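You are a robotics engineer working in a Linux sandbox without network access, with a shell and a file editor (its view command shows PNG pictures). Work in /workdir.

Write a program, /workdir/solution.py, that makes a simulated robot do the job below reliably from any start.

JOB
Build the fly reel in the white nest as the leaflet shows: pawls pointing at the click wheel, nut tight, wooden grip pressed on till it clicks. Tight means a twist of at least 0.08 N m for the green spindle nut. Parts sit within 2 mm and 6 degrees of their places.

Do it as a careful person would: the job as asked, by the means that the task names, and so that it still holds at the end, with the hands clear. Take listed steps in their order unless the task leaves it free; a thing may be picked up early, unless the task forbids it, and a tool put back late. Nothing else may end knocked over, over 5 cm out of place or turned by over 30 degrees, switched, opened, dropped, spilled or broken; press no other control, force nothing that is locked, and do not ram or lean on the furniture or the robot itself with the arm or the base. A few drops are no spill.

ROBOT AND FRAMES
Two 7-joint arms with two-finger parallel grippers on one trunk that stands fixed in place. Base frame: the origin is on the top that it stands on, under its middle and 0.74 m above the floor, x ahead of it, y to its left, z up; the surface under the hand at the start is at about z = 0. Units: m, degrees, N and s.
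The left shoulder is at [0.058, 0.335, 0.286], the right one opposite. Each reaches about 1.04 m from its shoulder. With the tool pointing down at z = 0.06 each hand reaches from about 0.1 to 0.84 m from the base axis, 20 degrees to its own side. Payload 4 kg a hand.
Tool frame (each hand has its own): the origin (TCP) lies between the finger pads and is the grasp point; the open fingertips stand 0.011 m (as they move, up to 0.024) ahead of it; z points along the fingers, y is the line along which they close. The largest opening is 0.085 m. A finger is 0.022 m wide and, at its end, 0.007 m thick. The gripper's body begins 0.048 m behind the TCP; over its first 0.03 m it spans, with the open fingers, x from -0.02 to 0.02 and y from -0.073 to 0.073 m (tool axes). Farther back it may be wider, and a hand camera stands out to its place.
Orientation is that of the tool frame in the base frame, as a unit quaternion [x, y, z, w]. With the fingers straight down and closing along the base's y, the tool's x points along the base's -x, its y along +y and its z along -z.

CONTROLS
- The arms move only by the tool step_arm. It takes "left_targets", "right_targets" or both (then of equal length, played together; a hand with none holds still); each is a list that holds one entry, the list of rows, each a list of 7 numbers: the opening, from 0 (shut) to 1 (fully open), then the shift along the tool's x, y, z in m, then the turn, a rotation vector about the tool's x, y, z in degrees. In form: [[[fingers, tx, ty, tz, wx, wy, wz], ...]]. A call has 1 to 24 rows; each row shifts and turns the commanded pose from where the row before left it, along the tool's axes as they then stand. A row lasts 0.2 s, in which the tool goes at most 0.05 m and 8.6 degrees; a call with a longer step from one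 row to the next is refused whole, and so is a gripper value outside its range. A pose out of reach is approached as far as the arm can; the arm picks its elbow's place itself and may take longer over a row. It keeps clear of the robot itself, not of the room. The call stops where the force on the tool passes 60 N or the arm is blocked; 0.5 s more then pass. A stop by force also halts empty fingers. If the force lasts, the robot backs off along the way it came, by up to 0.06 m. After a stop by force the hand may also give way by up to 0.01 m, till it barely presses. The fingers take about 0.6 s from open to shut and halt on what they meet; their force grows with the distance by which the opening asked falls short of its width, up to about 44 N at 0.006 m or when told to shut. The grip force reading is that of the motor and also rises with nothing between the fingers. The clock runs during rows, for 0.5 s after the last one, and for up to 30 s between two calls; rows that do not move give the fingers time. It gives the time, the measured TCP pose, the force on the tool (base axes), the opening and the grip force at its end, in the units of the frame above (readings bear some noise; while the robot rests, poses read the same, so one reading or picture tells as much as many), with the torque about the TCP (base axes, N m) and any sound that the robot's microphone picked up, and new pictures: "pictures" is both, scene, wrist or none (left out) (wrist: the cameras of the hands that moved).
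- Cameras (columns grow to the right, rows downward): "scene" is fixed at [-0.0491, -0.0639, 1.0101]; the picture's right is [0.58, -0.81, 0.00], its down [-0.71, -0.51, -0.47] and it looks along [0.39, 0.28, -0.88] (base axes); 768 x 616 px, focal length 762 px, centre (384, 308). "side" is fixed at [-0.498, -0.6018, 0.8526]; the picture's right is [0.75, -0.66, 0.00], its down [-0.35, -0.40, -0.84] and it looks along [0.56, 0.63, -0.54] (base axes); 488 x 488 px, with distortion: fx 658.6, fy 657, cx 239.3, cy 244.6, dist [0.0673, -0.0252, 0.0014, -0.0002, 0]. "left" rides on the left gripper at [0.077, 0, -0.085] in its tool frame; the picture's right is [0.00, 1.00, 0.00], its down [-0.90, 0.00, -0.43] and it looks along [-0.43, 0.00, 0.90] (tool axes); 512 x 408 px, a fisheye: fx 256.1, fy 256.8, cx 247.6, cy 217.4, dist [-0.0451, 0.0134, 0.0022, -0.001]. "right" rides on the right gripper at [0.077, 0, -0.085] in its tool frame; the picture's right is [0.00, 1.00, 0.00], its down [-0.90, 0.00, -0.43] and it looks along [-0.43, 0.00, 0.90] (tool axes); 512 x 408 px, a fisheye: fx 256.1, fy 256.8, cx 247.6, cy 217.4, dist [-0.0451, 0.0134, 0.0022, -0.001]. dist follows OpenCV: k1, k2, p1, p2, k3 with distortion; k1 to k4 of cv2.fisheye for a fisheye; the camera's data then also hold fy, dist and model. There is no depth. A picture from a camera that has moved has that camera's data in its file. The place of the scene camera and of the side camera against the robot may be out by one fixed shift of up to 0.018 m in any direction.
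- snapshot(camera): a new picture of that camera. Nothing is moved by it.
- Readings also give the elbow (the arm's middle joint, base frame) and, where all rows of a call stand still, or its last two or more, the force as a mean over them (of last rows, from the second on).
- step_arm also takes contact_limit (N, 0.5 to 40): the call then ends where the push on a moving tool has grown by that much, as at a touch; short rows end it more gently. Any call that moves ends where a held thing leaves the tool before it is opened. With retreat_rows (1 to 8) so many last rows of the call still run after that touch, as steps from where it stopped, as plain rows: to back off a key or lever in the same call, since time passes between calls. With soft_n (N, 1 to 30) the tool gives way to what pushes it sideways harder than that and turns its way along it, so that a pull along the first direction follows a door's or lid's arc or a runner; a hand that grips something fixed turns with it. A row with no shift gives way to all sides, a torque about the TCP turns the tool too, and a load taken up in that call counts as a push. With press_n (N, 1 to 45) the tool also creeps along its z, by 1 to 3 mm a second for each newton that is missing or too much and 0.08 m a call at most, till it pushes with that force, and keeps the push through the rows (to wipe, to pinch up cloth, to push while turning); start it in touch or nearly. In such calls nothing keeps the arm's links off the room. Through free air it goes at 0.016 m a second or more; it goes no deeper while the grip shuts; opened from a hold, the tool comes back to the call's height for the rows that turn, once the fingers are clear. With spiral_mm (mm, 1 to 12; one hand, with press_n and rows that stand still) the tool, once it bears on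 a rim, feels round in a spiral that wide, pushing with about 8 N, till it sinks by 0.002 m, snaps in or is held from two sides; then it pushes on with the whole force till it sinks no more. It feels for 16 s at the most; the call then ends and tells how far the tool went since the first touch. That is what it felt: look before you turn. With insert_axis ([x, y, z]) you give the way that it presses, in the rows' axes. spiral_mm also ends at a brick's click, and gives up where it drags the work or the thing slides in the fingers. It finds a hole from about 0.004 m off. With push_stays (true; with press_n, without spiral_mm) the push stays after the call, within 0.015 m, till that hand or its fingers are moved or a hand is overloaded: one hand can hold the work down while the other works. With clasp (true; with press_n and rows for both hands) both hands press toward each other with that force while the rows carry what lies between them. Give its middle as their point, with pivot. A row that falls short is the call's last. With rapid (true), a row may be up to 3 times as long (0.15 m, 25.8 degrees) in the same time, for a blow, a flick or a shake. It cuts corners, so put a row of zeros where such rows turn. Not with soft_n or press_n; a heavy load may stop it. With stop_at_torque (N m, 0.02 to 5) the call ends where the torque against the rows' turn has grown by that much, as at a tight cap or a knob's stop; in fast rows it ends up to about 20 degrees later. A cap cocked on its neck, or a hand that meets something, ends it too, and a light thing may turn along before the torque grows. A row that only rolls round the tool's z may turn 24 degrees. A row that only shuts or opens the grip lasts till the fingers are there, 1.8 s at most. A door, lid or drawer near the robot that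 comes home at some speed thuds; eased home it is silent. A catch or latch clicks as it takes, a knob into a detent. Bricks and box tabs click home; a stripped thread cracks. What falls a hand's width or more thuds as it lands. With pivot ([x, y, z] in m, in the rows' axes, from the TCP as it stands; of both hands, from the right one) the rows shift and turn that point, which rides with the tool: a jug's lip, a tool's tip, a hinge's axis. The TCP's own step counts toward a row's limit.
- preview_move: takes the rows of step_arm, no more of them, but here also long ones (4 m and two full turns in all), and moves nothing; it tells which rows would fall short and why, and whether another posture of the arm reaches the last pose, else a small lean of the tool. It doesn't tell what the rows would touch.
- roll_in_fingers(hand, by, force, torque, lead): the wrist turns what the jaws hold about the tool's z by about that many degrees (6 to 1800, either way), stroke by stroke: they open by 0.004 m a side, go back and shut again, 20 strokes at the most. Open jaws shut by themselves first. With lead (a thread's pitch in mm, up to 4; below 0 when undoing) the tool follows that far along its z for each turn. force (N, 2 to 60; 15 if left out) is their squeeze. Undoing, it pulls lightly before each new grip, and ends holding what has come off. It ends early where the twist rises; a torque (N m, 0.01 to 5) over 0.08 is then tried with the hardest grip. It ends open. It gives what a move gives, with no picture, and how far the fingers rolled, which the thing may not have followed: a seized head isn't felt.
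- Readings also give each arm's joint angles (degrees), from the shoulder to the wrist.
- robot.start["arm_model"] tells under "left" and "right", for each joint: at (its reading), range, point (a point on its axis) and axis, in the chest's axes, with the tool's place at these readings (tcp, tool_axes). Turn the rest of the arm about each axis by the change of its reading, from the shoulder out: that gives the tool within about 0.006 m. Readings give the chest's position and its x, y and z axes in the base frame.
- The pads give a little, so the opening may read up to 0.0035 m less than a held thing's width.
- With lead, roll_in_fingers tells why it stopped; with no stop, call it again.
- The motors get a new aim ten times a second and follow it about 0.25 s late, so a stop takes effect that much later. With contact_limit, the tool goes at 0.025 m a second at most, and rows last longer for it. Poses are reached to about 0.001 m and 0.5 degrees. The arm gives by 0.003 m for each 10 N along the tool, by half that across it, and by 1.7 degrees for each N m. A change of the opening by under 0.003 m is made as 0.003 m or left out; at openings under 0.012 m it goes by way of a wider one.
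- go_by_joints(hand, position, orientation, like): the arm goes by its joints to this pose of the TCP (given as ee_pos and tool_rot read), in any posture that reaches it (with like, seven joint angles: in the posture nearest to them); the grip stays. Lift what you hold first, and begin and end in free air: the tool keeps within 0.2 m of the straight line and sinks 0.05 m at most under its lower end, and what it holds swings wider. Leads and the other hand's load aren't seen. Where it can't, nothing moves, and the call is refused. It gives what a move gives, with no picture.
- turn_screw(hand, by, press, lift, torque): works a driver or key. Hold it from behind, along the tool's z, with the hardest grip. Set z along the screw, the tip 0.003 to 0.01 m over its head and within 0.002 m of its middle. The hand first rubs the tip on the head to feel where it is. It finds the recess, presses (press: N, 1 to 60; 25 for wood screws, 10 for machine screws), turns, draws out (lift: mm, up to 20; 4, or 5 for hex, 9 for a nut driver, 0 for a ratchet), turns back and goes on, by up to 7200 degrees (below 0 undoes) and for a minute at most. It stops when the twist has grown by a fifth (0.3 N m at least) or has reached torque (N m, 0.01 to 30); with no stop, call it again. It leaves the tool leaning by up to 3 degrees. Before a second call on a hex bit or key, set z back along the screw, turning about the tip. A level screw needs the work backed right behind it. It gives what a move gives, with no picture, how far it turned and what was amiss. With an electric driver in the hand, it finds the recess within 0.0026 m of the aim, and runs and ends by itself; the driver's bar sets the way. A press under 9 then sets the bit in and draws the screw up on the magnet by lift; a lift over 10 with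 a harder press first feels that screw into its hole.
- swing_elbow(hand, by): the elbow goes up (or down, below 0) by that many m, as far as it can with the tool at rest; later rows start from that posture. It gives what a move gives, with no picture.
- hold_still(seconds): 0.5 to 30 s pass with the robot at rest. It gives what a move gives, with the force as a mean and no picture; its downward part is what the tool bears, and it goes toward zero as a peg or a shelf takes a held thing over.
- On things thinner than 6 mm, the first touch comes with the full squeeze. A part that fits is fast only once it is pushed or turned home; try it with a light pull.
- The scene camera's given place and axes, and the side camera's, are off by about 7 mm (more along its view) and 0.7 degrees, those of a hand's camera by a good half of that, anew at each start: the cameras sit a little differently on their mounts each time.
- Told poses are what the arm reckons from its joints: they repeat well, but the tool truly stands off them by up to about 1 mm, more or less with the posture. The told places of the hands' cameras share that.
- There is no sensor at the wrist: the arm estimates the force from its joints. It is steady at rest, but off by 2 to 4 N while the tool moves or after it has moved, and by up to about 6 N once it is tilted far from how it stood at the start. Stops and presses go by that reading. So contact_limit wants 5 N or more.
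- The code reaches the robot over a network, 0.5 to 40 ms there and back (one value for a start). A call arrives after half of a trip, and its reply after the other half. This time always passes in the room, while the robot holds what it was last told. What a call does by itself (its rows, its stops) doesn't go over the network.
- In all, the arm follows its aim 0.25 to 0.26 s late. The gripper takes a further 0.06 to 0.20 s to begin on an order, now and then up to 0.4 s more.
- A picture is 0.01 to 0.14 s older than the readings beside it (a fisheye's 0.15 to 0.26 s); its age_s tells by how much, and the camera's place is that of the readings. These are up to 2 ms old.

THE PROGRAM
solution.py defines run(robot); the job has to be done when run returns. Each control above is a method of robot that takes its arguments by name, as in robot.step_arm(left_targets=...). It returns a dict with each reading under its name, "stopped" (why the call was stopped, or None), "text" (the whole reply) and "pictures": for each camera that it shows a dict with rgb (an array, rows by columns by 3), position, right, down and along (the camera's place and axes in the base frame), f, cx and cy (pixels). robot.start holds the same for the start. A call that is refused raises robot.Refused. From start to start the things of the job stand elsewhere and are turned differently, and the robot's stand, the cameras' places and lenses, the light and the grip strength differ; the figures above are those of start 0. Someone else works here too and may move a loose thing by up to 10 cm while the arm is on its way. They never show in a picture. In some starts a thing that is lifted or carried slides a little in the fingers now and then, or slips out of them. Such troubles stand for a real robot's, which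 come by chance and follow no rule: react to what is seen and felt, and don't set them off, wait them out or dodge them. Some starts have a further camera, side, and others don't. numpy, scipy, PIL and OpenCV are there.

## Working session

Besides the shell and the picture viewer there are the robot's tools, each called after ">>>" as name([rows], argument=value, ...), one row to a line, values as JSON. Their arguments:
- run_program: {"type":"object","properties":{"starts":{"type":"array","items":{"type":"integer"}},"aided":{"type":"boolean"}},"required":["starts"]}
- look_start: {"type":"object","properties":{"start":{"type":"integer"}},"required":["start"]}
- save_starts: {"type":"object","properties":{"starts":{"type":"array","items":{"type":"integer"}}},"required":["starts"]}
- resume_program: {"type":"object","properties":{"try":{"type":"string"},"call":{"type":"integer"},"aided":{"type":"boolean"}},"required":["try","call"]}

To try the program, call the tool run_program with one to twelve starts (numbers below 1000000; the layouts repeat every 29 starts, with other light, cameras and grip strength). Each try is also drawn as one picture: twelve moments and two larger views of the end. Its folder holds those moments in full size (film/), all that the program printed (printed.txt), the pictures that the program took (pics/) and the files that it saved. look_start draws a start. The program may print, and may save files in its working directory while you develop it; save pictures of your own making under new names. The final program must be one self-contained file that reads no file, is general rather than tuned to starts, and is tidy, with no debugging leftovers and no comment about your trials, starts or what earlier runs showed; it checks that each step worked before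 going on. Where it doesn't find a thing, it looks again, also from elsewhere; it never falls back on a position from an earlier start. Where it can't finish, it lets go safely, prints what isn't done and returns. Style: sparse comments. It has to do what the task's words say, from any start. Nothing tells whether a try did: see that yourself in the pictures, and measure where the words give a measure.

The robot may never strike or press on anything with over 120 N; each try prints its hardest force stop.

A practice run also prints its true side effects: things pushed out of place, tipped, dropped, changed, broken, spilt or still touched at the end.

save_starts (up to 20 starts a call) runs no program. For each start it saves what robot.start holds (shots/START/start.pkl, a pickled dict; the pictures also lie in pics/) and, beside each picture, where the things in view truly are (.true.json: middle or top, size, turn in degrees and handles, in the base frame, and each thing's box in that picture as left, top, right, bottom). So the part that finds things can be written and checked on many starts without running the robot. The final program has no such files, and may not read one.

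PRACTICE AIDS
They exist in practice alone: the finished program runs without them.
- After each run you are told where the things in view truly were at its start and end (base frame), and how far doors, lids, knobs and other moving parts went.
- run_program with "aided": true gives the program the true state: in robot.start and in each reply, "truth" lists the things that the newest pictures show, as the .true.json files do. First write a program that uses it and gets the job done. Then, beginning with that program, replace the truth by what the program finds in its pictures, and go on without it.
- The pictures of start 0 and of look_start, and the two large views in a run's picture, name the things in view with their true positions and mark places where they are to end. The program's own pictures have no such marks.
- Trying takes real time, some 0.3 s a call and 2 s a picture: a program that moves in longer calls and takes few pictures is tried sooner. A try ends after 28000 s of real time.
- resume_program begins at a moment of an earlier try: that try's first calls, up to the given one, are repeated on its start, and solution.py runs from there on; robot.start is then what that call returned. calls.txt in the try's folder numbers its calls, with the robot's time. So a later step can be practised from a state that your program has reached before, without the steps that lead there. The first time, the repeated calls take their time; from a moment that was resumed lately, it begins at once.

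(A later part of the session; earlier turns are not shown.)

View /workdir/v/m0.png

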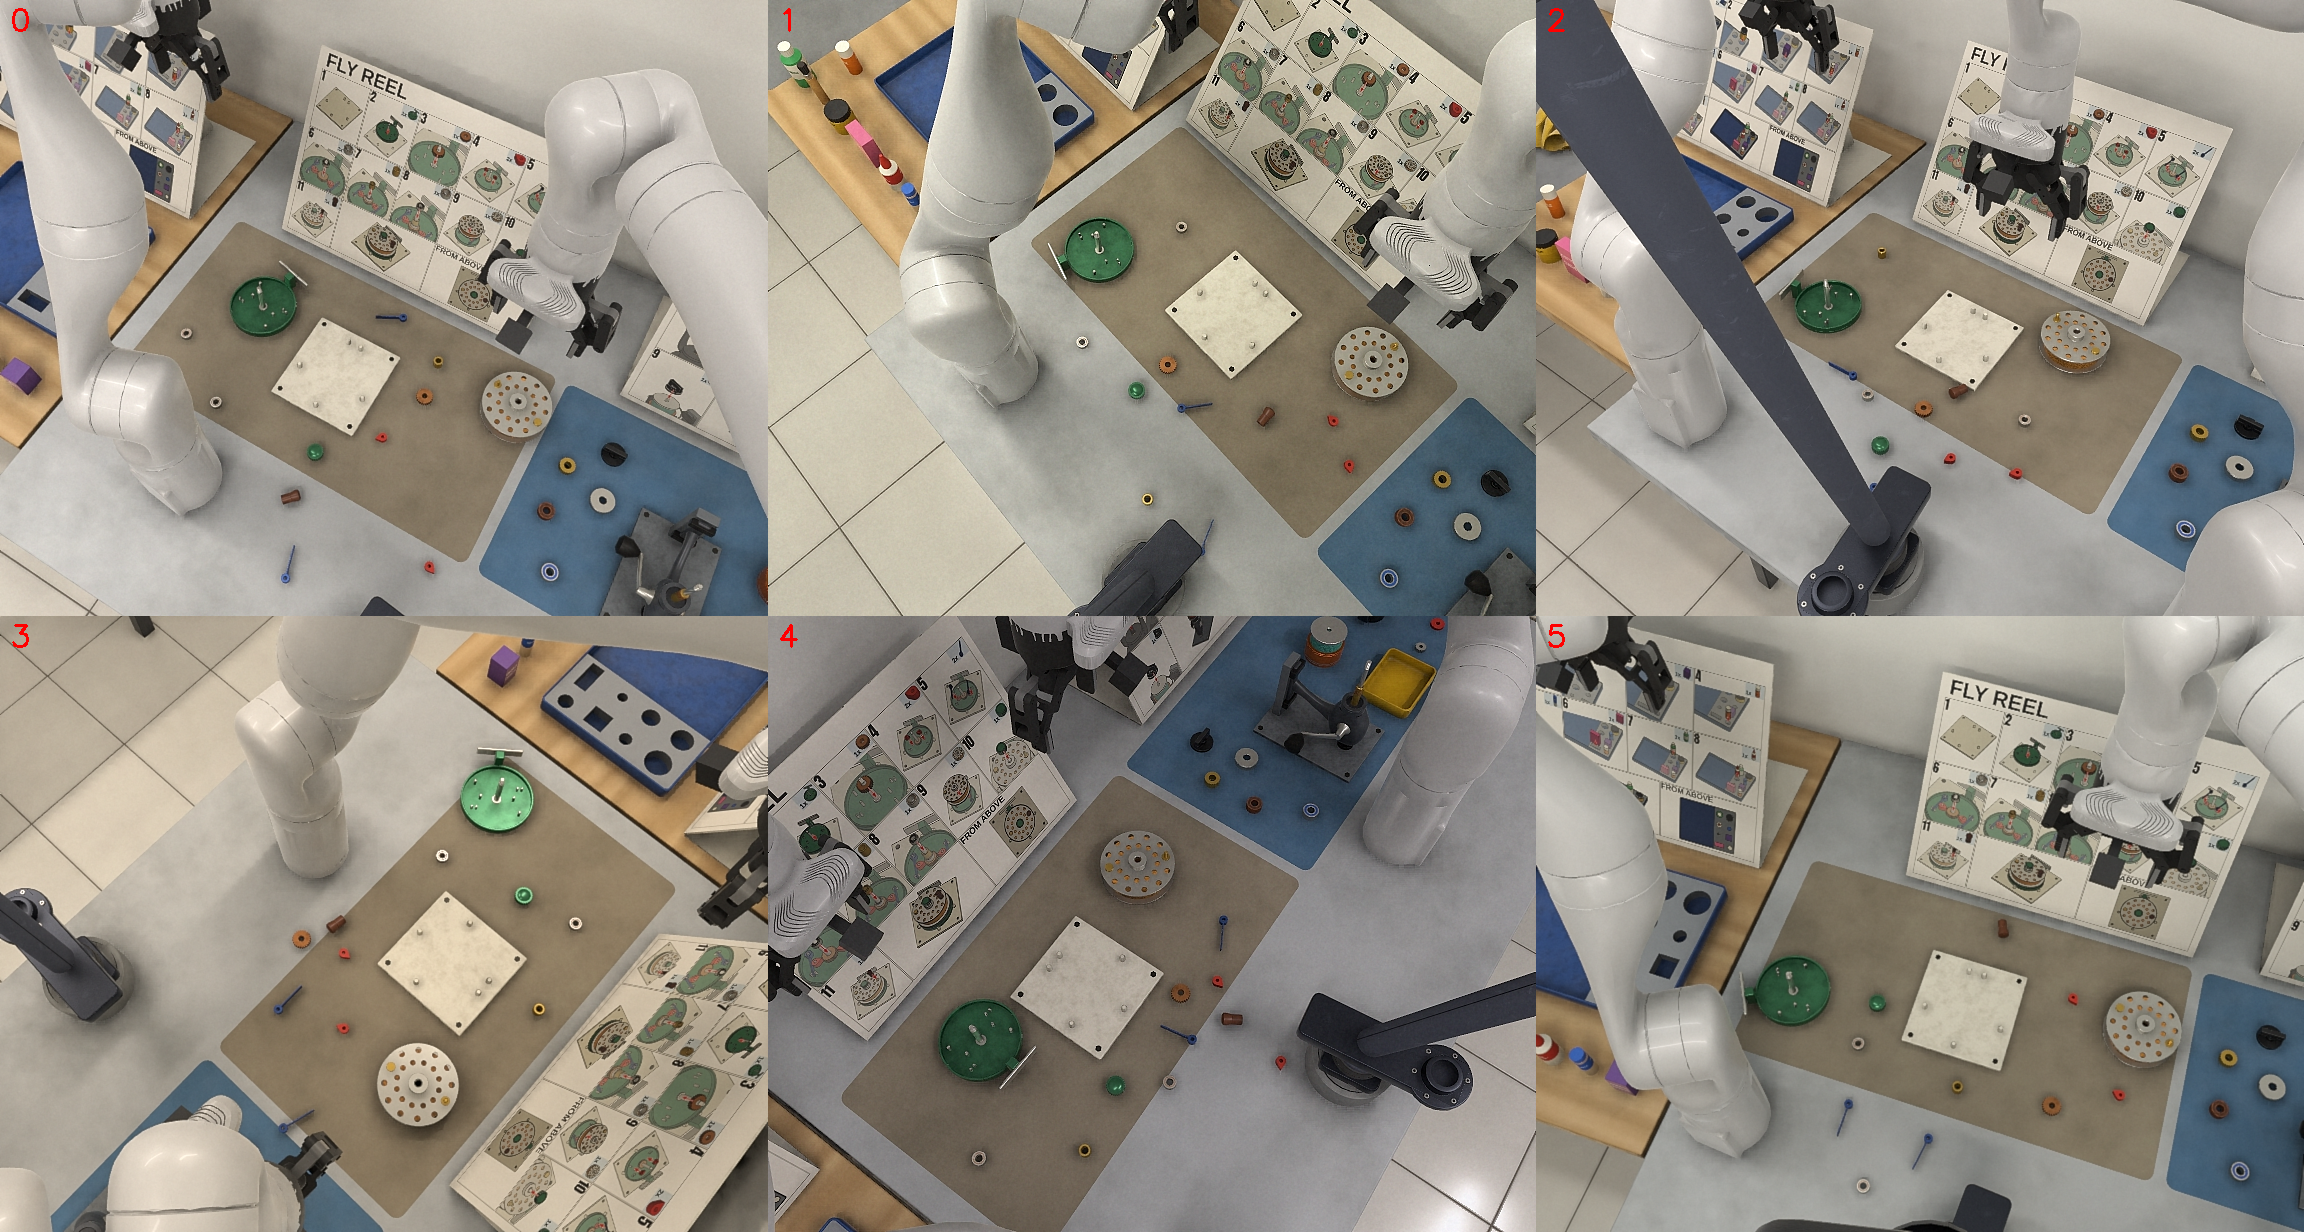

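View /workdir/v/m12.png

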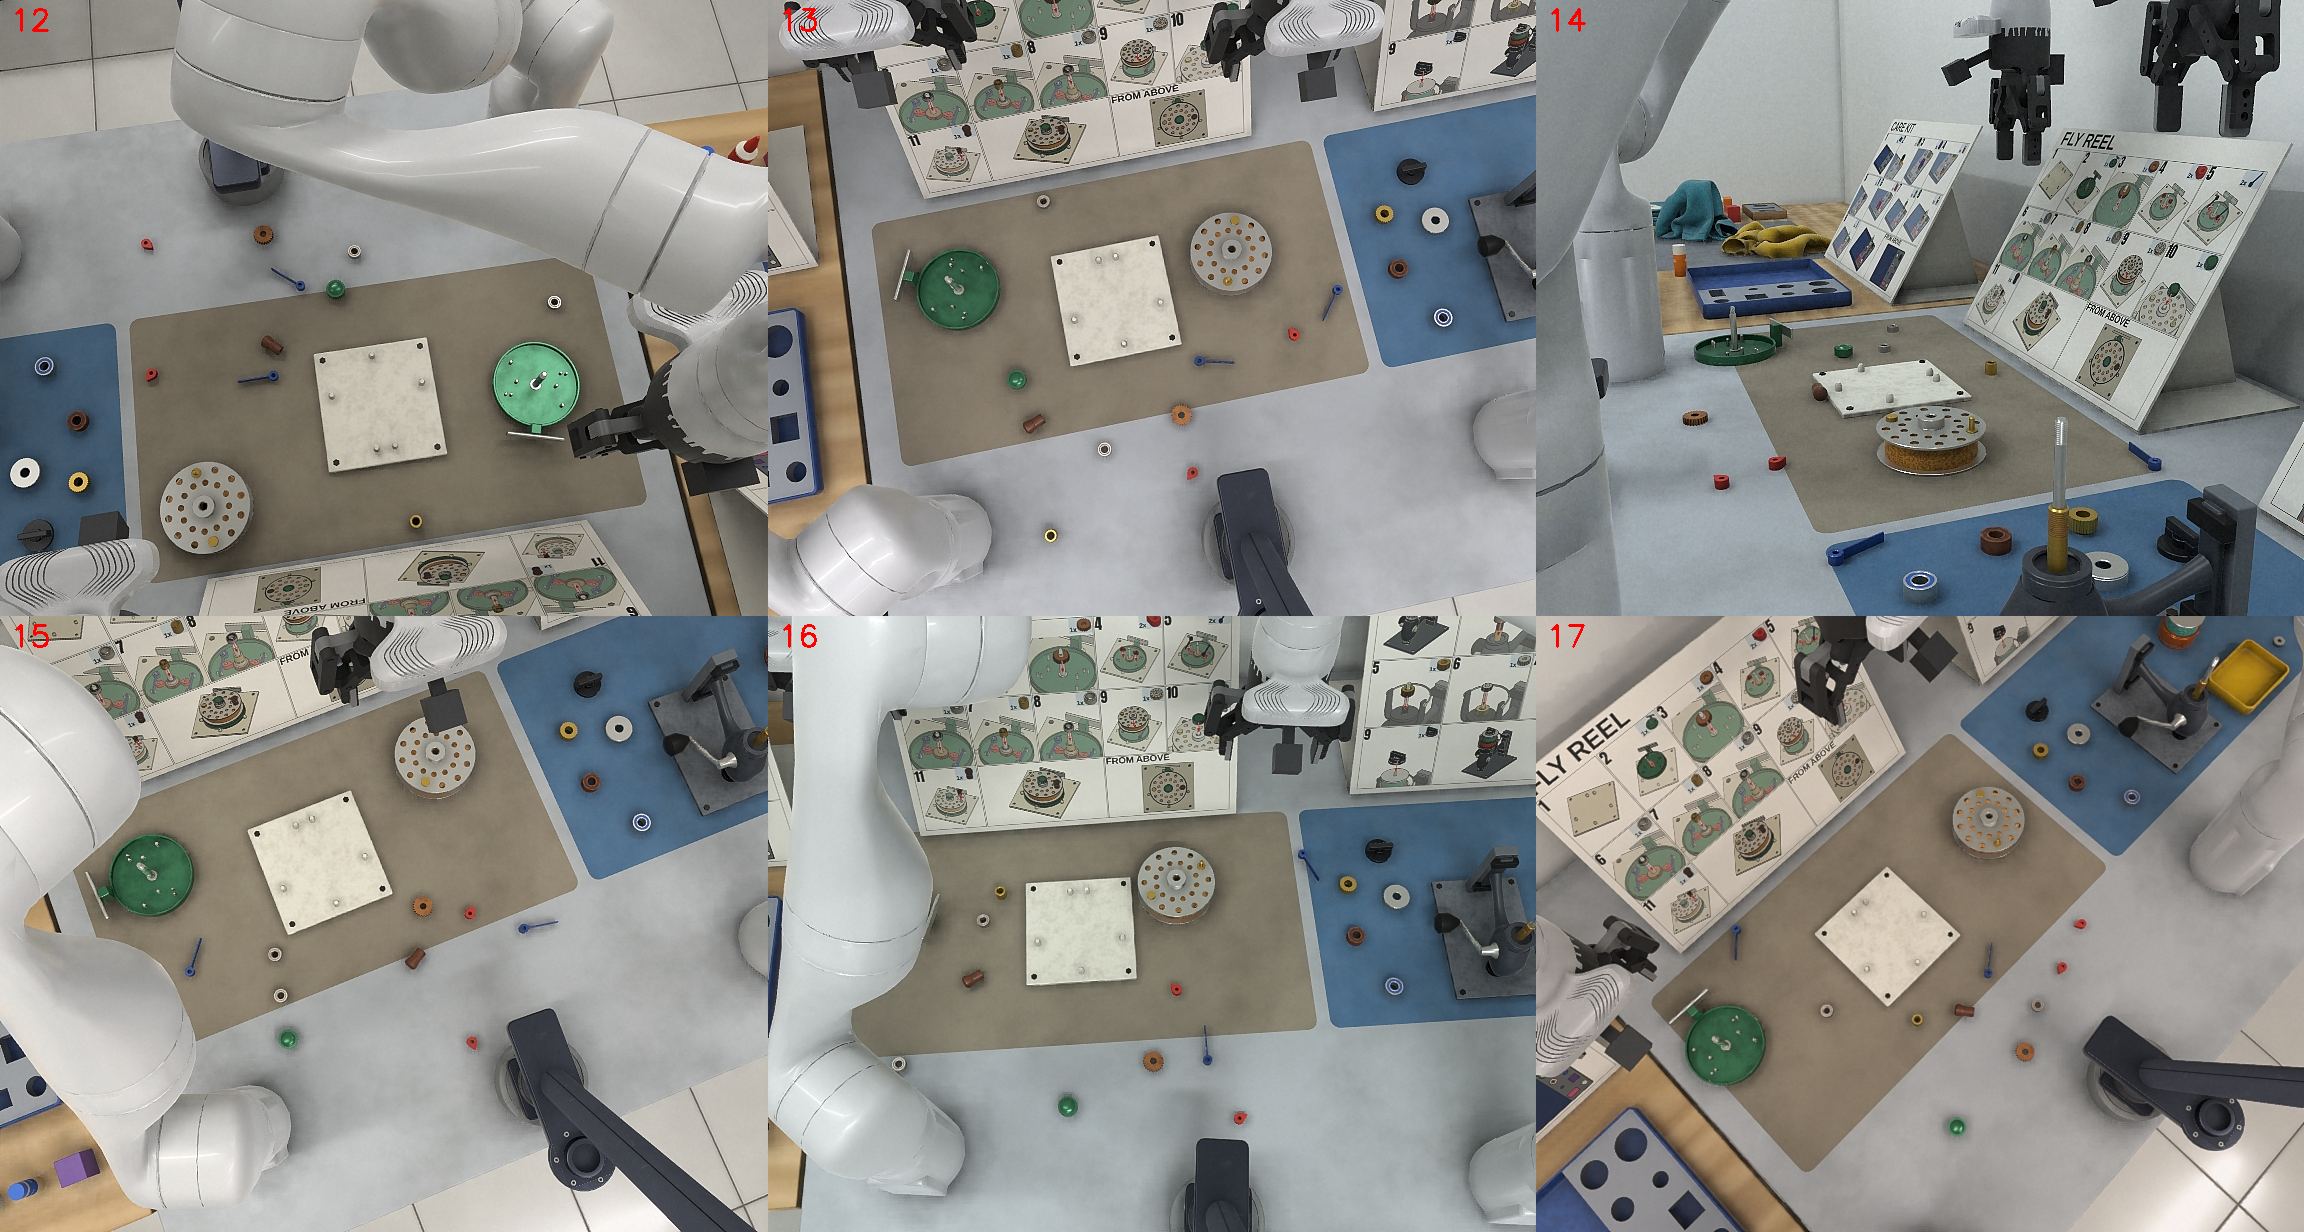

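```bash
cd /workdir; cat > tl.py <<'E'
import json,glob
def truth(s):
    out=[]
    for f in glob.glob(f'/workdir/shots/{s}/pics/*.true.json'):
        for t in json.load(open(f))['things']:
            if not any(o['name']==t['name'] and o['centre']==t['centre'] for o in out): out.append(t)
    return out
E
python3 -c "
from tl import *
import numpy as np
names={}
for s in range(29):
    T=truth(s)
    for t in T: names.setdefault(t['name'],[]).append((s,t))
for n,l in names.items():
    c=np.array([t['centre'] for s,t in l])
    print(n,len(l),c.min(0),c.max(0),l[0][1]['size'],sorted(set(t['tilt'] for s,t in l)), set(k for s,t in l for k in t)-{'name','centre','size','yaw','tilt','foot_top_z','box'})
for n in ['fly reel frame','fly reel spool','wooden grip']:
    print(n)
    for s,t in names[n]: print(s,t['centre'],t['yaw'],t['tilt'],t['size'])
"
```

```text
fly reel frame 29 [0.181 0.183 0.031] [0.467 0.595 0.031] [0.1, 0.116, 0.061] [0] set()
bronze click wheel 29 [ 0.094 -0.056  0.004] [0.344 0.272 0.004] [0.022, 0.022, 0.007] [0] set()
red pawl 58 [ 0.036 -0.208  0.004] [0.393 0.253 0.004] [0.016, 0.012, 0.008] [0] set()
pawl spring 58 [ 0.015 -0.216  0.004] [0.514 0.333 0.004] [0.011, 0.048, 0.008] [0] set()
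small spool bearing 58 [ 0.041 -0.066  0.004] [0.497 0.496 0.004] [0.016, 0.016, 0.008] [0] set()
brass bearing spacer 29 [ 0.041 -0.124  0.007] [0.471 0.545 0.007] [0.014, 0.014, 0.014] [0] set()
fly reel spool 29 [ 0.132 -0.172  0.02 ] [0.443 0.2   0.02 ] [0.098, 0.098, 0.04] [0] set()
green spindle nut 29 [0.067 0.028 0.007] [0.449 0.476 0.007] [0.022, 0.022, 0.015] [0] set()
wooden grip 29 [ 0.094 -0.108  0.007] [0.438 0.459 0.013] [0.015, 0.015, 0.025] [0, 86] set()
care kit leaflet 15 [0.448 0.569 0.133] [0.628 0.838 0.133] [0.42, 0.193, 0.265] [0] set()
knurled rotor nut 28 [ 0.306 -0.288  0.007] [0.417 0.002 0.007] [0.021, 0.021, 0.013] [0] set()
rusty bearing 15 [ 0.252 -0.28   0.006] [ 0.348 -0.001  0.006] [0.022, 0.022, 0.011] [0] set()
winged drag nut 16 [ 0.356 -0.343  0.01 ] [ 0.473 -0.045  0.01 ] [0.034, 0.034, 0.019] [0] set()
fly reel leaflet 24 [ 0.515 -0.004  0.133] [0.645 0.336 0.133] [0.42, 0.193, 0.265] [0] set()
care kit case 10 [0.225 0.554 0.012] [0.366 0.679 0.012] [0.284, 0.222, 0.024] [0] set()
bearing retainer 7 [ 0.286 -0.305  0.005] [ 0.394 -0.059  0.005] [0.033, 0.033, 0.01] [0] set()
purple disc box 1 [0.167 0.44  0.022] [0.167 0.44  0.022] [0.03, 0.03, 0.044] [0] set()
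fly reel frame
0 [0.329, 0.415, 0.031] -99.0 0 [0.1, 0.116, 0.061]
1 [0.269, 0.369, 0.031] 71.0 0 [0.1, 0.116, 0.061]
2 [0.31, 0.289, 0.031] 3.0 0 [0.1, 0.116, 0.061]
3 [0.181, 0.563, 0.031] 41.0 0 [0.1, 0.116, 0.061]
4 [0.395, 0.183, 0.031] 80.0 0 [0.1, 0.116, 0.061]
5 [0.237, 0.342, 0.031] 34.0 0 [0.1, 0.116, 0.061]
6 [0.434, 0.241, 0.031] 169.0 0 [0.1, 0.116, 0.061]
7 [0.32, 0.416, 0.031] -124.0 0 [0.1, 0.116, 0.061]
8 [0.375, 0.25, 0.031] 70.0 0 [0.1, 0.116, 0.061]
9 [0.398, 0.245, 0.031] 166.0 0 [0.1, 0.116, 0.061]
10 [0.381, 0.29, 0.031] -81.0 0 [0.1, 0.116, 0.061]
11 [0.354, 0.347, 0.031] 35.0 0 [0.1, 0.116, 0.061]
12 [0.342, 0.3, 0.031] -106.0 0 [0.1, 0.116, 0.061]
13 [0.349, 0.294, 0.031] -21.0 0 [0.1, 0.116, 0.061]
14 [0.197, 0.36, 0.031] -71.0 0 [0.1, 0.116, 0.061]
15 [0.38, 0.36, 0.031] 7.0 0 [0.1, 0.116, 0.061]
16 [0.35, 0.415, 0.031] 170.0 0 [0.1, 0.116, 0.061]
17 [0.431, 0.276, 0.031] -97.0 0 [0.1, 0.116, 0.061]
18 [0.239, 0.301, 0.031] -166.0 0 [0.1, 0.116, 0.061]
19 [0.315, 0.341, 0.031] -124.0 0 [0.1, 0.116, 0.061]
20 [0.355, 0.31, 0.031] -176.0 0 [0.1, 0.116, 0.061]
21 [0.394, 0.43, 0.031] 151.0 0 [0.1, 0.116, 0.061]
22 [0.396, 0.308, 0.031] 50.0 0 [0.1, 0.116, 0.061]
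23 [0.195, 0.287, 0.031] -106.0 0 [0.1, 0.116, 0.061]
24 [0.467, 0.229, 0.031] 8.0 0 [0.1, 0.116, 0.061]
25 [0.279, 0.595, 0.031] -95.0 0 [0.1, 0.116, 0.061]
26 [0.404, 0.31, 0.031] 5.0 0 [0.1, 0.116, 0.061]
27 [0.355, 0.239, 0.031] 65.0 0 [0.1, 0.116, 0.061]
28 [0.291, 0.275, 0.031] 68.0 0 [0.1, 0.116, 0.061]
fly reel spool
0 [0.403, 0.02, 0.02] 77.0 0 [0.098, 0.098, 0.04]
1 [0.412, -0.021, 0.02] -14.0 0 [0.098, 0.098, 0.04]
2 [0.424, -0.068, 0.02] 67.0 0 [0.098, 0.098, 0.04]
3 [0.382, 0.2, 0.02] 13.0 0 [0.098, 0.098, 0.04]
4 [0.346, -0.113, 0.02] -139.0 0 [0.098, 0.098, 0.04]
5 [0.362, -0.116, 0.02] -108.0 0 [0.098, 0.098, 0.04]
6 [0.344, -0.122, 0.02] -34.0 0 [0.098, 0.098, 0.04]
7 [0.401, -0.042, 0.02] 15.0 0 [0.098, 0.098, 0.04]
8 [0.392, -0.11, 0.02] -93.0 0 [0.098, 0.098, 0.04]
9 [0.379, -0.1, 0.02] -123.0 0 [0.098, 0.098, 0.04]
10 [0.333, -0.167, 0.02] -59.0 0 [0.098, 0.098, 0.04]
11 [0.425, -0.075, 0.02] 98.0 0 [0.098, 0.098, 0.04]
12 [0.411, -0.087, 0.02] -172.0 0 [0.098, 0.098, 0.04]
13 [0.33, -0.047, 0.02] 163.0 0 [0.098, 0.098, 0.04]
14 [0.34, -0.003, 0.02] -36.0 0 [0.098, 0.098, 0.04]
15 [0.405, -0.019, 0.02] -38.0 0 [0.098, 0.098, 0.04]
16 [0.404, 0.057, 0.02] -54.0 0 [0.098, 0.098, 0.04]
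17 [0.345, -0.172, 0.02] 144.0 0 [0.098, 0.098, 0.04]
18 [0.362, -0.055, 0.02] -160.0 0 [0.098, 0.098, 0.04]
19 [0.354, -0.007, 0.02] 131.0 0 [0.098, 0.098, 0.04]
20 [0.366, -0.126, 0.02] 40.0 0 [0.098, 0.098, 0.04]
21 [0.401, -0.024, 0.02] 110.0 0 [0.098, 0.098, 0.04]
22 [0.132, 0.145, 0.02] -154.0 0 [0.098, 0.098, 0.04]
23 [0.346, -0.099, 0.02] 124.0 0 [0.098, 0.098, 0.04]
24 [0.406, -0.075, 0.02] 179.0 0 [0.098, 0.098, 0.04]
25 [0.365, 0.143, 0.02] -77.0 0 [0.098, 0.098, 0.04]
26 [0.443, -0.123, 0.02] -83.0 0 [0.098, 0.098, 0.04]
27 [0.357, -0.137, 0.02] -76.0 0 [0.098, 0.098, 0.04]
28 [0.303, -0.14, 0.02] 73.0 0 [0.098, 0.098, 0.04]
wooden grip
0 [0.119, 0.198, 0.007] 143.0 86 [0.015, 0.015, 0.025]
1 [0.261, 0.031, 0.007] -175.0 86 [0.015, 0.015, 0.025]
2 [0.266, 0.038, 0.007] -30.0 86 [0.015, 0.015, 0.025]
3 [0.162, 0.273, 0.007] 84.0 86 [0.015, 0.015, 0.025]
4 [0.146, 0.016, 0.007] -154.0 86 [0.015, 0.015, 0.025]
5 [0.438, 0.104, 0.007] 25.0 86 [0.015, 0.015, 0.025]
6 [0.242, 0.158, 0.007] 13.0 86 [0.015, 0.015, 0.025]
7 [0.276, 0.085, 0.007] 175.0 86 [0.015, 0.015, 0.025]
8 [0.229, 0.196, 0.007] -56.0 86 [0.015, 0.015, 0.025]
9 [0.235, 0.141, 0.007] 71.0 86 [0.015, 0.015, 0.025]
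10 [0.299, -0.018, 0.007] 148.0 86 [0.015, 0.015, 0.025]
11 [0.172, 0.053, 0.007] -37.0 86 [0.015, 0.015, 0.025]
12 [0.237, 0.005, 0.007] 46.0 86 [0.015, 0.015, 0.025]
13 [0.169, 0.218, 0.007] -67.0 86 [0.015, 0.015, 0.025]
14 [0.266, 0.169, 0.007] 90.0 86 [0.015, 0.015, 0.025]
15 [0.18, 0.087, 0.007] -59.0 86 [0.015, 0.015, 0.025]
16 [0.269, 0.302, 0.007] -54.0 86 [0.015, 0.015, 0.025]
17 [0.212, 0.056, 0.007] -150.0 86 [0.015, 0.015, 0.025]
18 [0.27, -0.108, 0.007] 89.0 86 [0.015, 0.015, 0.025]
19 [0.112, 0.094, 0.007] -34.0 86 [0.015, 0.015, 0.025]
20 [0.235, -0.034, 0.007] 122.0 86 [0.015, 0.015, 0.025]
21 [0.244, 0.159, 0.007] 17.0 86 [0.015, 0.015, 0.025]
22 [0.272, 0.154, 0.007] -49.0 86 [0.015, 0.015, 0.025]
23 [0.201, 0.173, 0.013] -63.0 0 [0.015, 0.015, 0.025]
24 [0.305, 0.021, 0.007] 160.0 86 [0.015, 0.015, 0.025]
25 [0.191, 0.459, 0.007] -66.0 86 [0.015, 0.015, 0.025]
26 [0.264, 0.088, 0.007] -67.0 86 [0.015, 0.015, 0.025]
27 [0.094, 0.14, 0.007] 120.0 86 [0.015, 0.015, 0.025]
28 [0.167, 0.03, 0.007] -138.0 86 [0.015, 0.015, 0.025]
```

```bash
cd /workdir; python3 -c "
import pickle, numpy as np, cv2
from PIL import Image
from tl import *
for s in range(29):
    for t in truth(s):
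        if t['name']=='fly reel leaflet': print(s,t['centre'],t['yaw'])
d=pickle.load(open('shots/14/start.pkl','rb'))
im=d['pictures']['scene']['rgb'][120:440,420:768]
Image.fromarray(cv2.resize(im,None,fx=4,fy=4,interpolation=cv2.INTER_CUBIC)).save('v/a.png')
"
```

```text
1 [0.613, 0.218, 0.133] -92.0
2 [0.627, 0.055, 0.133] -95.0
4 [0.594, 0.027, 0.133] -97.0
5 [0.579, 0.061, 0.133] -86.0
6 [0.614, 0.054, 0.133] -94.0
8 [0.608, 0.045, 0.133] -95.0
9 [0.604, 0.031, 0.133] -96.0
10 [0.578, -0.004, 0.133] -93.0
12 [0.585, 0.112, 0.133] -91.0
13 [0.572, 0.108, 0.133] -88.0
14 [0.614, 0.195, 0.133] -85.0
15 [0.602, 0.168, 0.133] -87.0
16 [0.588, 0.201, 0.133] -83.0
17 [0.625, 0.006, 0.133] -96.0
19 [0.593, 0.142, 0.133] -86.0
20 [0.593, 0.078, 0.133] -92.0
21 [0.602, 0.186, 0.133] -91.0
22 [0.62, 0.145, 0.133] -96.0
23 [0.576, 0.086, 0.133] -91.0
24 [0.645, 0.069, 0.133] -97.0
25 [0.542, 0.336, 0.133] -90.0
26 [0.614, 0.119, 0.133] -85.0
27 [0.558, 0.067, 0.133] -89.0
28 [0.515, 0.131, 0.133] -83.0
```

View /workdir/v/a.png

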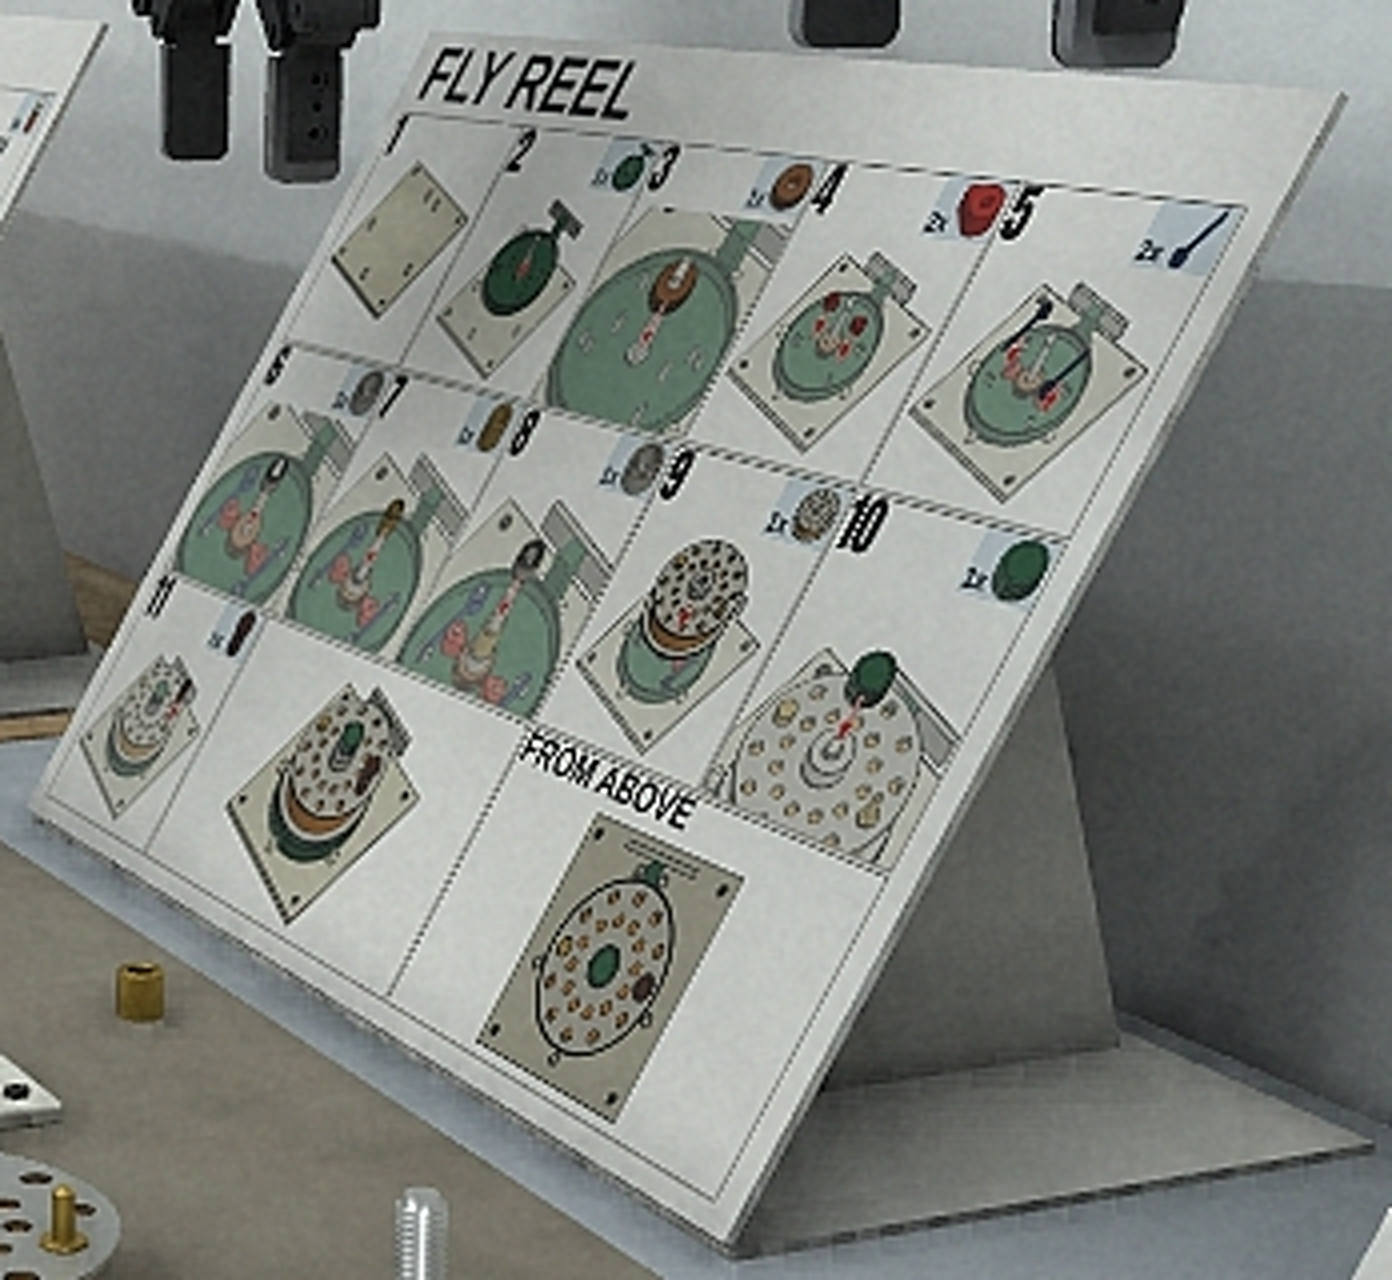

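```bash
cd /workdir; cat > solution.py <<'E'
import numpy as np, math
from scipy.spatial.transform import Rotation as Rot

def down(yaw=0.0, pitch=0.0):
    R = np.array([[-1., 0, 0], [0, 1, 0], [0, 0, -1]])
    return Rot.from_euler('z', yaw, degrees=True).as_matrix() @ Rot.from_euler('y', -pitch, degrees=True).as_matrix() @ R

class Arm:
    def __init__(s, robot, side):
        s.robot, s.side = robot, side
        s.grip = 1.0
        s.read(robot.start)
    def read(s, r):
        s.r = r
        s.p = np.array(r[s.side + '_ee_pos']); s.R = Rot.from_quat(r[s.side + '_tool_rot']).as_matrix()
    def move(s, p, R=None, step=0.04, turn=8.0, **kw):
        R = s.R if R is None else R
        p = np.array(p, float)
        rv = Rot.from_matrix(s.R.T @ R).as_rotvec()
        n = max(1, math.ceil(max(np.linalg.norm(p - s.p) / step, np.degrees(np.linalg.norm(rv)) / turn)))
        rows = []
        for i in range(n):
            Ri = s.R @ Rot.from_rotvec(rv * i / n).as_matrix()
            rows.append([s.grip] + list(Ri.T @ (p - s.p) / n) + list(np.degrees(rv) / n))
        for i in range(0, n, 24):
            r = s.robot.step_arm(**{s.side + '_targets': [rows[i:i + 24]]}, **kw)
        s.read(r)
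        print('move', s.side, np.round(p, 4), 'err mm', np.round((s.p - p) * 1000, 2), 'deg', np.round(np.degrees(Rot.from_matrix(R.T @ s.R).as_rotvec()), 2), r['stopped'], r['time_s'])
        return r
    def snap(s):
        return s.robot.snapshot(camera=s.side)

def run(robot):
    L, Rr = Arm(robot, 'left'), Arm(robot, 'right')
    print(robot.start.get('truth'))
    r = Rr.move([0.35, -0.35, 0.3])
    print(r['text'])
    t = np.radians(27)
    n = np.array([-np.cos(t), 0, np.sin(t)]); v = np.array([np.sin(t), 0, np.cos(t)])
    R = down(0, 90 - 27 - 25.4)
    L.move([0.35, 0.25, 0.3], R)
    for vv, us in ((0.22, (0.16, 0.08, 0, -0.08, -0.16)), (0.14, (-0.16, -0.08, 0, 0.08, 0.16)), (0.06, (0.16, 0.04, -0.1))):
        for u in us:
            cam = np.array([0.4755, 0.108 + u, 0]) + vv * v + 0.145 * n
            L.move(cam - R @ np.array([0.077, 0, -0.085]), R)
            r = L.snap()
    print(r['text'], r.keys())
    L.move([0.35, 0.25, 0.25], down())
    for x, y, z in ((0.349, 0.294, 0.09), (0.349, 0.294, 0.07), (0.31,0.10,0.06),(0.33,-0.047,0.07),(0.169,0.218,0.03)):
        L.move([L.p[0],L.p[1],0.12],down())
        L.move([x, y, 0.12], down())
        L.move([x, y, z], down())
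        L.snap()
E
```

```text
(no output)
```

>>> run_program(starts=[13], aided=true)

```text
start 13: the program ran to its end; ended at 39 s after 49 calls; force stops 0; side effects: none; picture: runs/003_start13/film.png
truly, at the start (base frame, m): fly reel frame middle [0.349, 0.294, 0.031], turned -21.0 degrees; bronze click wheel middle [0.149, 0.047, 0.004], turned 8.0 degrees; red pawl middle [0.081, 0.047, 0.004], turned -45.0 degrees; pawl spring middle [0.251, -0.156, 0.004], turned 53.0 degrees; small spool bearing middle [0.126, 0.142, 0.004], turned -66.0 degrees; red pawl middle [0.222, -0.103, 0.004], turned -153.0 degrees; pawl spring middle [0.205, -0.003, 0.004], turned 167.0 degrees; small spool bearing middle [0.44, 0.169, 0.004], turned -78.0 degrees; brass bearing spacer middle [0.041, 0.216, 0.007], turned 31.0 degrees; fly reel spool middle [0.33, -0.047, 0.02], turned 163.0 degrees; green spindle nut middle [0.224, 0.231, 0.007], turned 139.0 degrees; wooden grip middle [0.169, 0.218, 0.007], turned -67.0 degrees; fly reel leaflet middle [0.572, 0.108, 0.133], turned -88.0 degrees; knurled rotor nut middle [0.348, -0.243, 0.007], turned -88.0 degrees; winged drag nut middle [0.399, -0.292, 0.01], turned -88.0 degrees; rusty bearing middle [0.278, -0.245, 0.006], turned -88.0 degrees
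truly, at the end (base frame, m): fly reel frame middle [0.349, 0.294, 0.031], turned -21.0 degrees; bronze click wheel middle [0.149, 0.047, 0.004], turned 8.0 degrees; red pawl middle [0.081, 0.047, 0.004], turned -45.0 degrees; pawl spring middle [0.251, -0.156, 0.004], turned 53.0 degrees; small spool bearing middle [0.126, 0.142, 0.004], turned -66.0 degrees; red pawl middle [0.222, -0.103, 0.004], turned -153.0 degrees; pawl spring middle [0.205, -0.003, 0.004], turned 167.0 degrees; small spool bearing middle [0.44, 0.169, 0.004], turned -78.0 degrees; brass bearing spacer middle [0.041, 0.216, 0.007], turned 31.0 degrees; fly reel spool middle [0.33, -0.047, 0.02], turned 163.0 degrees; green spindle nut middle [0.224, 0.231, 0.007], turned 139.0 degrees; wooden grip middle [0.169, 0.218, 0.007], turned -67.0 degrees; bearing retainer middle [0.33, -0.304, 0.005], turned -88.0 degrees; winged drag nut middle [0.399, -0.292, 0.01], turned -88.0 degrees; knurled rotor nut middle [0.348, -0.243, 0.007], turned -88.0 degrees; rusty bearing middle [0.278, -0.245, 0.006], turned -88.0 degrees
  0.2415] err mm [-0.25 -0.6   0.41] deg [-0.25 -0.1  -0.03] None 9.6
move left [0.5591 0.028  0.2415] err mm [-1.05  0.1  -0.29] deg [-0.07  0.04  0.15] None 10.5
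move left [ 0.5591 -0.052   0.2415] err mm [ 0.05 -0.2   1.11] deg [0.15 0.04 0.07] None 11.6
move left [ 0.5227 -0.052   0.1702] err mm [ 0.07  0.2  -0.31] deg [ 0.36 -0.1  -0.  ] None 12.8
move left [0.5227 0.028  0.1702] err mm [-0.53  0.3   0.79] deg [ 0.18 -0.1  -0.18] None 13.7
move left [0.5227 0.108  0.1702] err mm [-0.13  0.    0.39] deg [-0.47  0.15  0.04] None 14.8
move left [0.5227 0.188  0.1702] err mm [ 0.27  0.8  -0.81] deg [0.18 0.26 0.18] None 15.9
move left [0.5227 0.268  0.1702] err mm [ 0.07 -0.8   0.29] deg [ 0.29 -0.21  0.14] None 16.8
move left [0.4864 0.268  0.0989] err mm [-0.01 -0.5  -0.13] deg [ 0.18 -0.21 -0.18] None 17.9
move left [0.4864 0.148  0.0989] err mm [ 1.29  0.4  -0.73] deg [-0.58  0.15  0.08] None 19.2
move left [0.4864 0.008  0.0989] err mm [-0.41  0.5   0.17] deg [-0.18  0.4  -0.18] None 20.5
taken dict_keys(['stopped', 'text', 'taken', 'truth', 'pictures'])
move left [0.35 0.25 0.25] err mm [-0.3  0.  -1.1] deg [ 0.34 -0.69  0.34] None 22.7
move left [0.3497 0.25   0.12  ] err mm [-0.5  1.2 -0.2] deg [-0.34  0.46 -0.34] None 24.0
move left [0.349 0.294 0.12 ] err mm [-0.1  0.2  0.2] deg [ 0.11 -0.11  0.23] None 24.9
move left [0.349 0.294 0.09 ] err mm [ 0.  -0.4 -0.5] deg [0.11 0.   0.11] None 25.7
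move left [0.349  0.2936 0.12  ] err mm [0.2 0.3 0.9] deg [ 0.11 -0.11 -0.23] None 26.4
move left [0.349 0.294 0.12 ] err mm [ 0.2  0.  -0.9] deg [ 0.11  0.11 -0.23] None 27.1
move left [0.349 0.294 0.07 ] err mm [-0.3  0.   0.2] deg [-0.46  0.11  0.34] None 28.0
move left [0.3487 0.294  0.12  ] err mm [-0.6 -0.5  0.6] deg [ 0.11 -0.11 -0.11] None 28.9
move left [0.31 0.1  0.12] err mm [ 0.   0.1 -0.5] deg [ 0.    0.   -0.11] None 30.6
move left [0.31 0.1  0.06] err mm [ 0.3  0.9 -0.2] deg [ 0.11  0.   -0.11] None 31.6
move left [0.3103 0.1009 0.12  ] err mm [ 0.1 -0.2 -0.1] deg [ 0.11 -0.11  0.34] None 32.5
move left [ 0.33  -0.047  0.12 ] err mm [ 0.1 -0.1 -0.2] deg [-0.11  0.23 -0.23] None 34.0
move left [ 0.33  -0.047  0.07 ] err mm [ 0.5  0.1 -0.2] deg [-0.11 -0.23  0.34] None 35.1
move left [ 0.3305 -0.0469  0.12  ] err mm [-0.3 -0.6  0.8] deg [ 0.    0.11 -0.23] None 36.1
move left [0.169 0.218 0.12 ] err mm [ 15.8 -24.2   0.5] deg [-0.11  0.11 -0.23] None 38.6
move left [0.169 0.218 0.03 ] err mm [ 15.9 -24.5  88.5] deg [-0.11  0.23 -0.23] None 39.3
```

```bash
cd /workdir; ls runs/003_start13 runs/003_start13/pics; tail -c +3500 runs/003_start13/printed.txt | head -40; cat runs/003_start13/calls.txt | head; python3 -c "
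import cv2,glob,numpy as np
fs=sorted(glob.glob('runs/003_start13/pics/*_left.png'))
print(fs)
ims=[cv2.imread(f)[::-1,::-1] for f in fs[1:]]
ims=[cv2.resize(i[110:330,140:390],None,fx=2.4,fy=2.4,interpolation=cv2.INTER_CUBIC) for i in ims[:13]]
ims+= [ims[0]*0]*2
cv2.imwrite('v/a.png',np.vstack([np.hstack(ims[i:i+3]) for i in (0,3,6)]))
"
```

```text
runs/003_start13:
calls.txt
film
film.png
pics
printed.txt
solution.py

runs/003_start13/pics:
000_left.json
000_left.png
000_right.json
000_right.png
000_scene.json
000_scene.png
000_side.json
000_side.png
005_left.json
005_left.png
007_left.json
007_left.png
009_left.json
009_left.png
011_left.json
011_left.png
014_left.json
014_left.png
016_left.json
016_left.png
018_left.json
018_left.png
020_left.json
020_left.png
022_left.json
022_left.png
025_left.json
025_left.png
027_left.json
027_left.png
029_left.json
029_left.png
031_left.json
031_left.png
037_left.json
037_left.png
042_left.json
042_left.png
046_left.json
046_left.png
051_left.json
051_left.png
056_left.json
056_left.png
.25 -0.6   0.41] deg [-0.25 -0.1  -0.03] None 9.6
move left [0.5591 0.028  0.2415] err mm [-1.05  0.1  -0.29] deg [-0.07  0.04  0.15] None 10.5
move left [ 0.5591 -0.052   0.2415] err mm [ 0.05 -0.2   1.11] deg [0.15 0.04 0.07] None 11.6
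move left [ 0.5227 -0.052   0.1702] err mm [ 0.07  0.2  -0.31] deg [ 0.36 -0.1  -0.  ] None 12.8
move left [0.5227 0.028  0.1702] err mm [-0.53  0.3   0.79] deg [ 0.18 -0.1  -0.18] None 13.7
move left [0.5227 0.108  0.1702] err mm [-0.13  0.    0.39] deg [-0.47  0.15  0.04] None 14.8
move left [0.5227 0.188  0.1702] err mm [ 0.27  0.8  -0.81] deg [0.18 0.26 0.18] None 15.9
move left [0.5227 0.268  0.1702] err mm [ 0.07 -0.8   0.29] deg [ 0.29 -0.21  0.14] None 16.8
move left [0.4864 0.268  0.0989] err mm [-0.01 -0.5  -0.13] deg [ 0.18 -0.21 -0.18] None 17.9
move left [0.4864 0.148  0.0989] err mm [ 1.29  0.4  -0.73] deg [-0.58  0.15  0.08] None 19.2
move left [0.4864 0.008  0.0989] err mm [-0.41  0.5   0.17] deg [-0.18  0.4  -0.18] None 20.5
taken dict_keys(['stopped', 'text', 'taken', 'truth', 'pictures'])
move left [0.35 0.25 0.25] err mm [-0.3  0.  -1.1] deg [ 0.34 -0.69  0.34] None 22.7
move left [0.3497 0.25   0.12  ] err mm [-0.5  1.2 -0.2] deg [-0.34  0.46 -0.34] None 24.0
move left [0.349 0.294 0.12 ] err mm [-0.1  0.2  0.2] deg [ 0.11 -0.11  0.23] None 24.9
move left [0.349 0.294 0.09 ] err mm [ 0.  -0.4 -0.5] deg [0.11 0.   0.11] None 25.7
move left [0.349  0.2936 0.12  ] err mm [0.2 0.3 0.9] deg [ 0.11 -0.11 -0.23] None 26.4
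move left [0.349 0.294 0.12 ] err mm [ 0.2  0.  -0.9] deg [ 0.11  0.11 -0.23] None 27.1
move left [0.349 0.294 0.07 ] err mm [-0.3  0.   0.2] deg [-0.46  0.11  0.34] None 28.0
move left [0.3487 0.294  0.12  ] err mm [-0.6 -0.5  0.6] deg [ 0.11 -0.11 -0.11] None 28.9
move left [0.31 0.1  0.12] err mm [ 0.   0.1 -0.5] deg [ 0.    0.   -0.11] None 30.6
move left [0.31 0.1  0.06] err mm [ 0.3  0.9 -0.2] deg [ 0.11  0.   -0.11] None 31.6
move left [0.3103 0.1009 0.12  ] err mm [ 0.1 -0.2 -0.1] deg [ 0.11 -0.11  0.34] None 32.5
move left [ 0.33  -0.047  0.12 ] err mm [ 0.1 -0.1 -0.2] deg [-0.11  0.23 -0.23] None 34.0
move left [ 0.33  -0.047  0.07 ] err mm [ 0.5  0.1 -0.2] deg [-0.11 -0.23  0.34] None 35.1
move left [ 0.3305 -0.0469  0.12  ] err mm [-0.3 -0.6  0.8] deg [ 0.    0.11 -0.23] None 36.1
move left [0.169 0.218 0.12 ] err mm [ 15.8 -24.2   0.5] deg [-0.11  0.11 -0.23] None 38.6
move left [0.169 0.218 0.03 ] err mm [ 15.9 -24.5  88.5] deg [-0.11  0.23 -0.23] None 39.3
1 4.1 s step_arm
2 5.8 s step_arm
3 7.5 s step_arm
4 7.5 s snapshot
5 8.5 s step_arm
6 8.5 s snapshot
7 9.6 s step_arm
8 9.6 s snapshot
9 10.5 s step_arm
10 10.5 s snapshot
['runs/003_start13/pics/000_left.png', 'runs/003_start13/pics/005_left.png', 'runs/003_start13/pics/007_left.png', 'runs/003_start13/pics/009_left.png', 'runs/003_start13/pics/011_left.png', 'runs/003_start13/pics/014_left.png', 'runs/003_start13/pics/016_left.png', 'runs/003_start13/pics/018_left.png', 'runs/003_start13/pics/020_left.png', 'runs/003_start13/pics/022_left.png', 'runs/003_start13/pics/025_left.png', 'runs/003_start13/pics/027_left.png', 'runs/003_start13/pics/029_left.png', 'runs/003_start13/pics/031_left.png', 'runs/003_start13/pics/037_left.png', 'runs/003_start13/pics/042_left.png', 'runs/003_start13/pics/046_left.png',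 'runs/003_start13/pics/051_left.png', 'runs/003_start13/pics/056_left.png']
```

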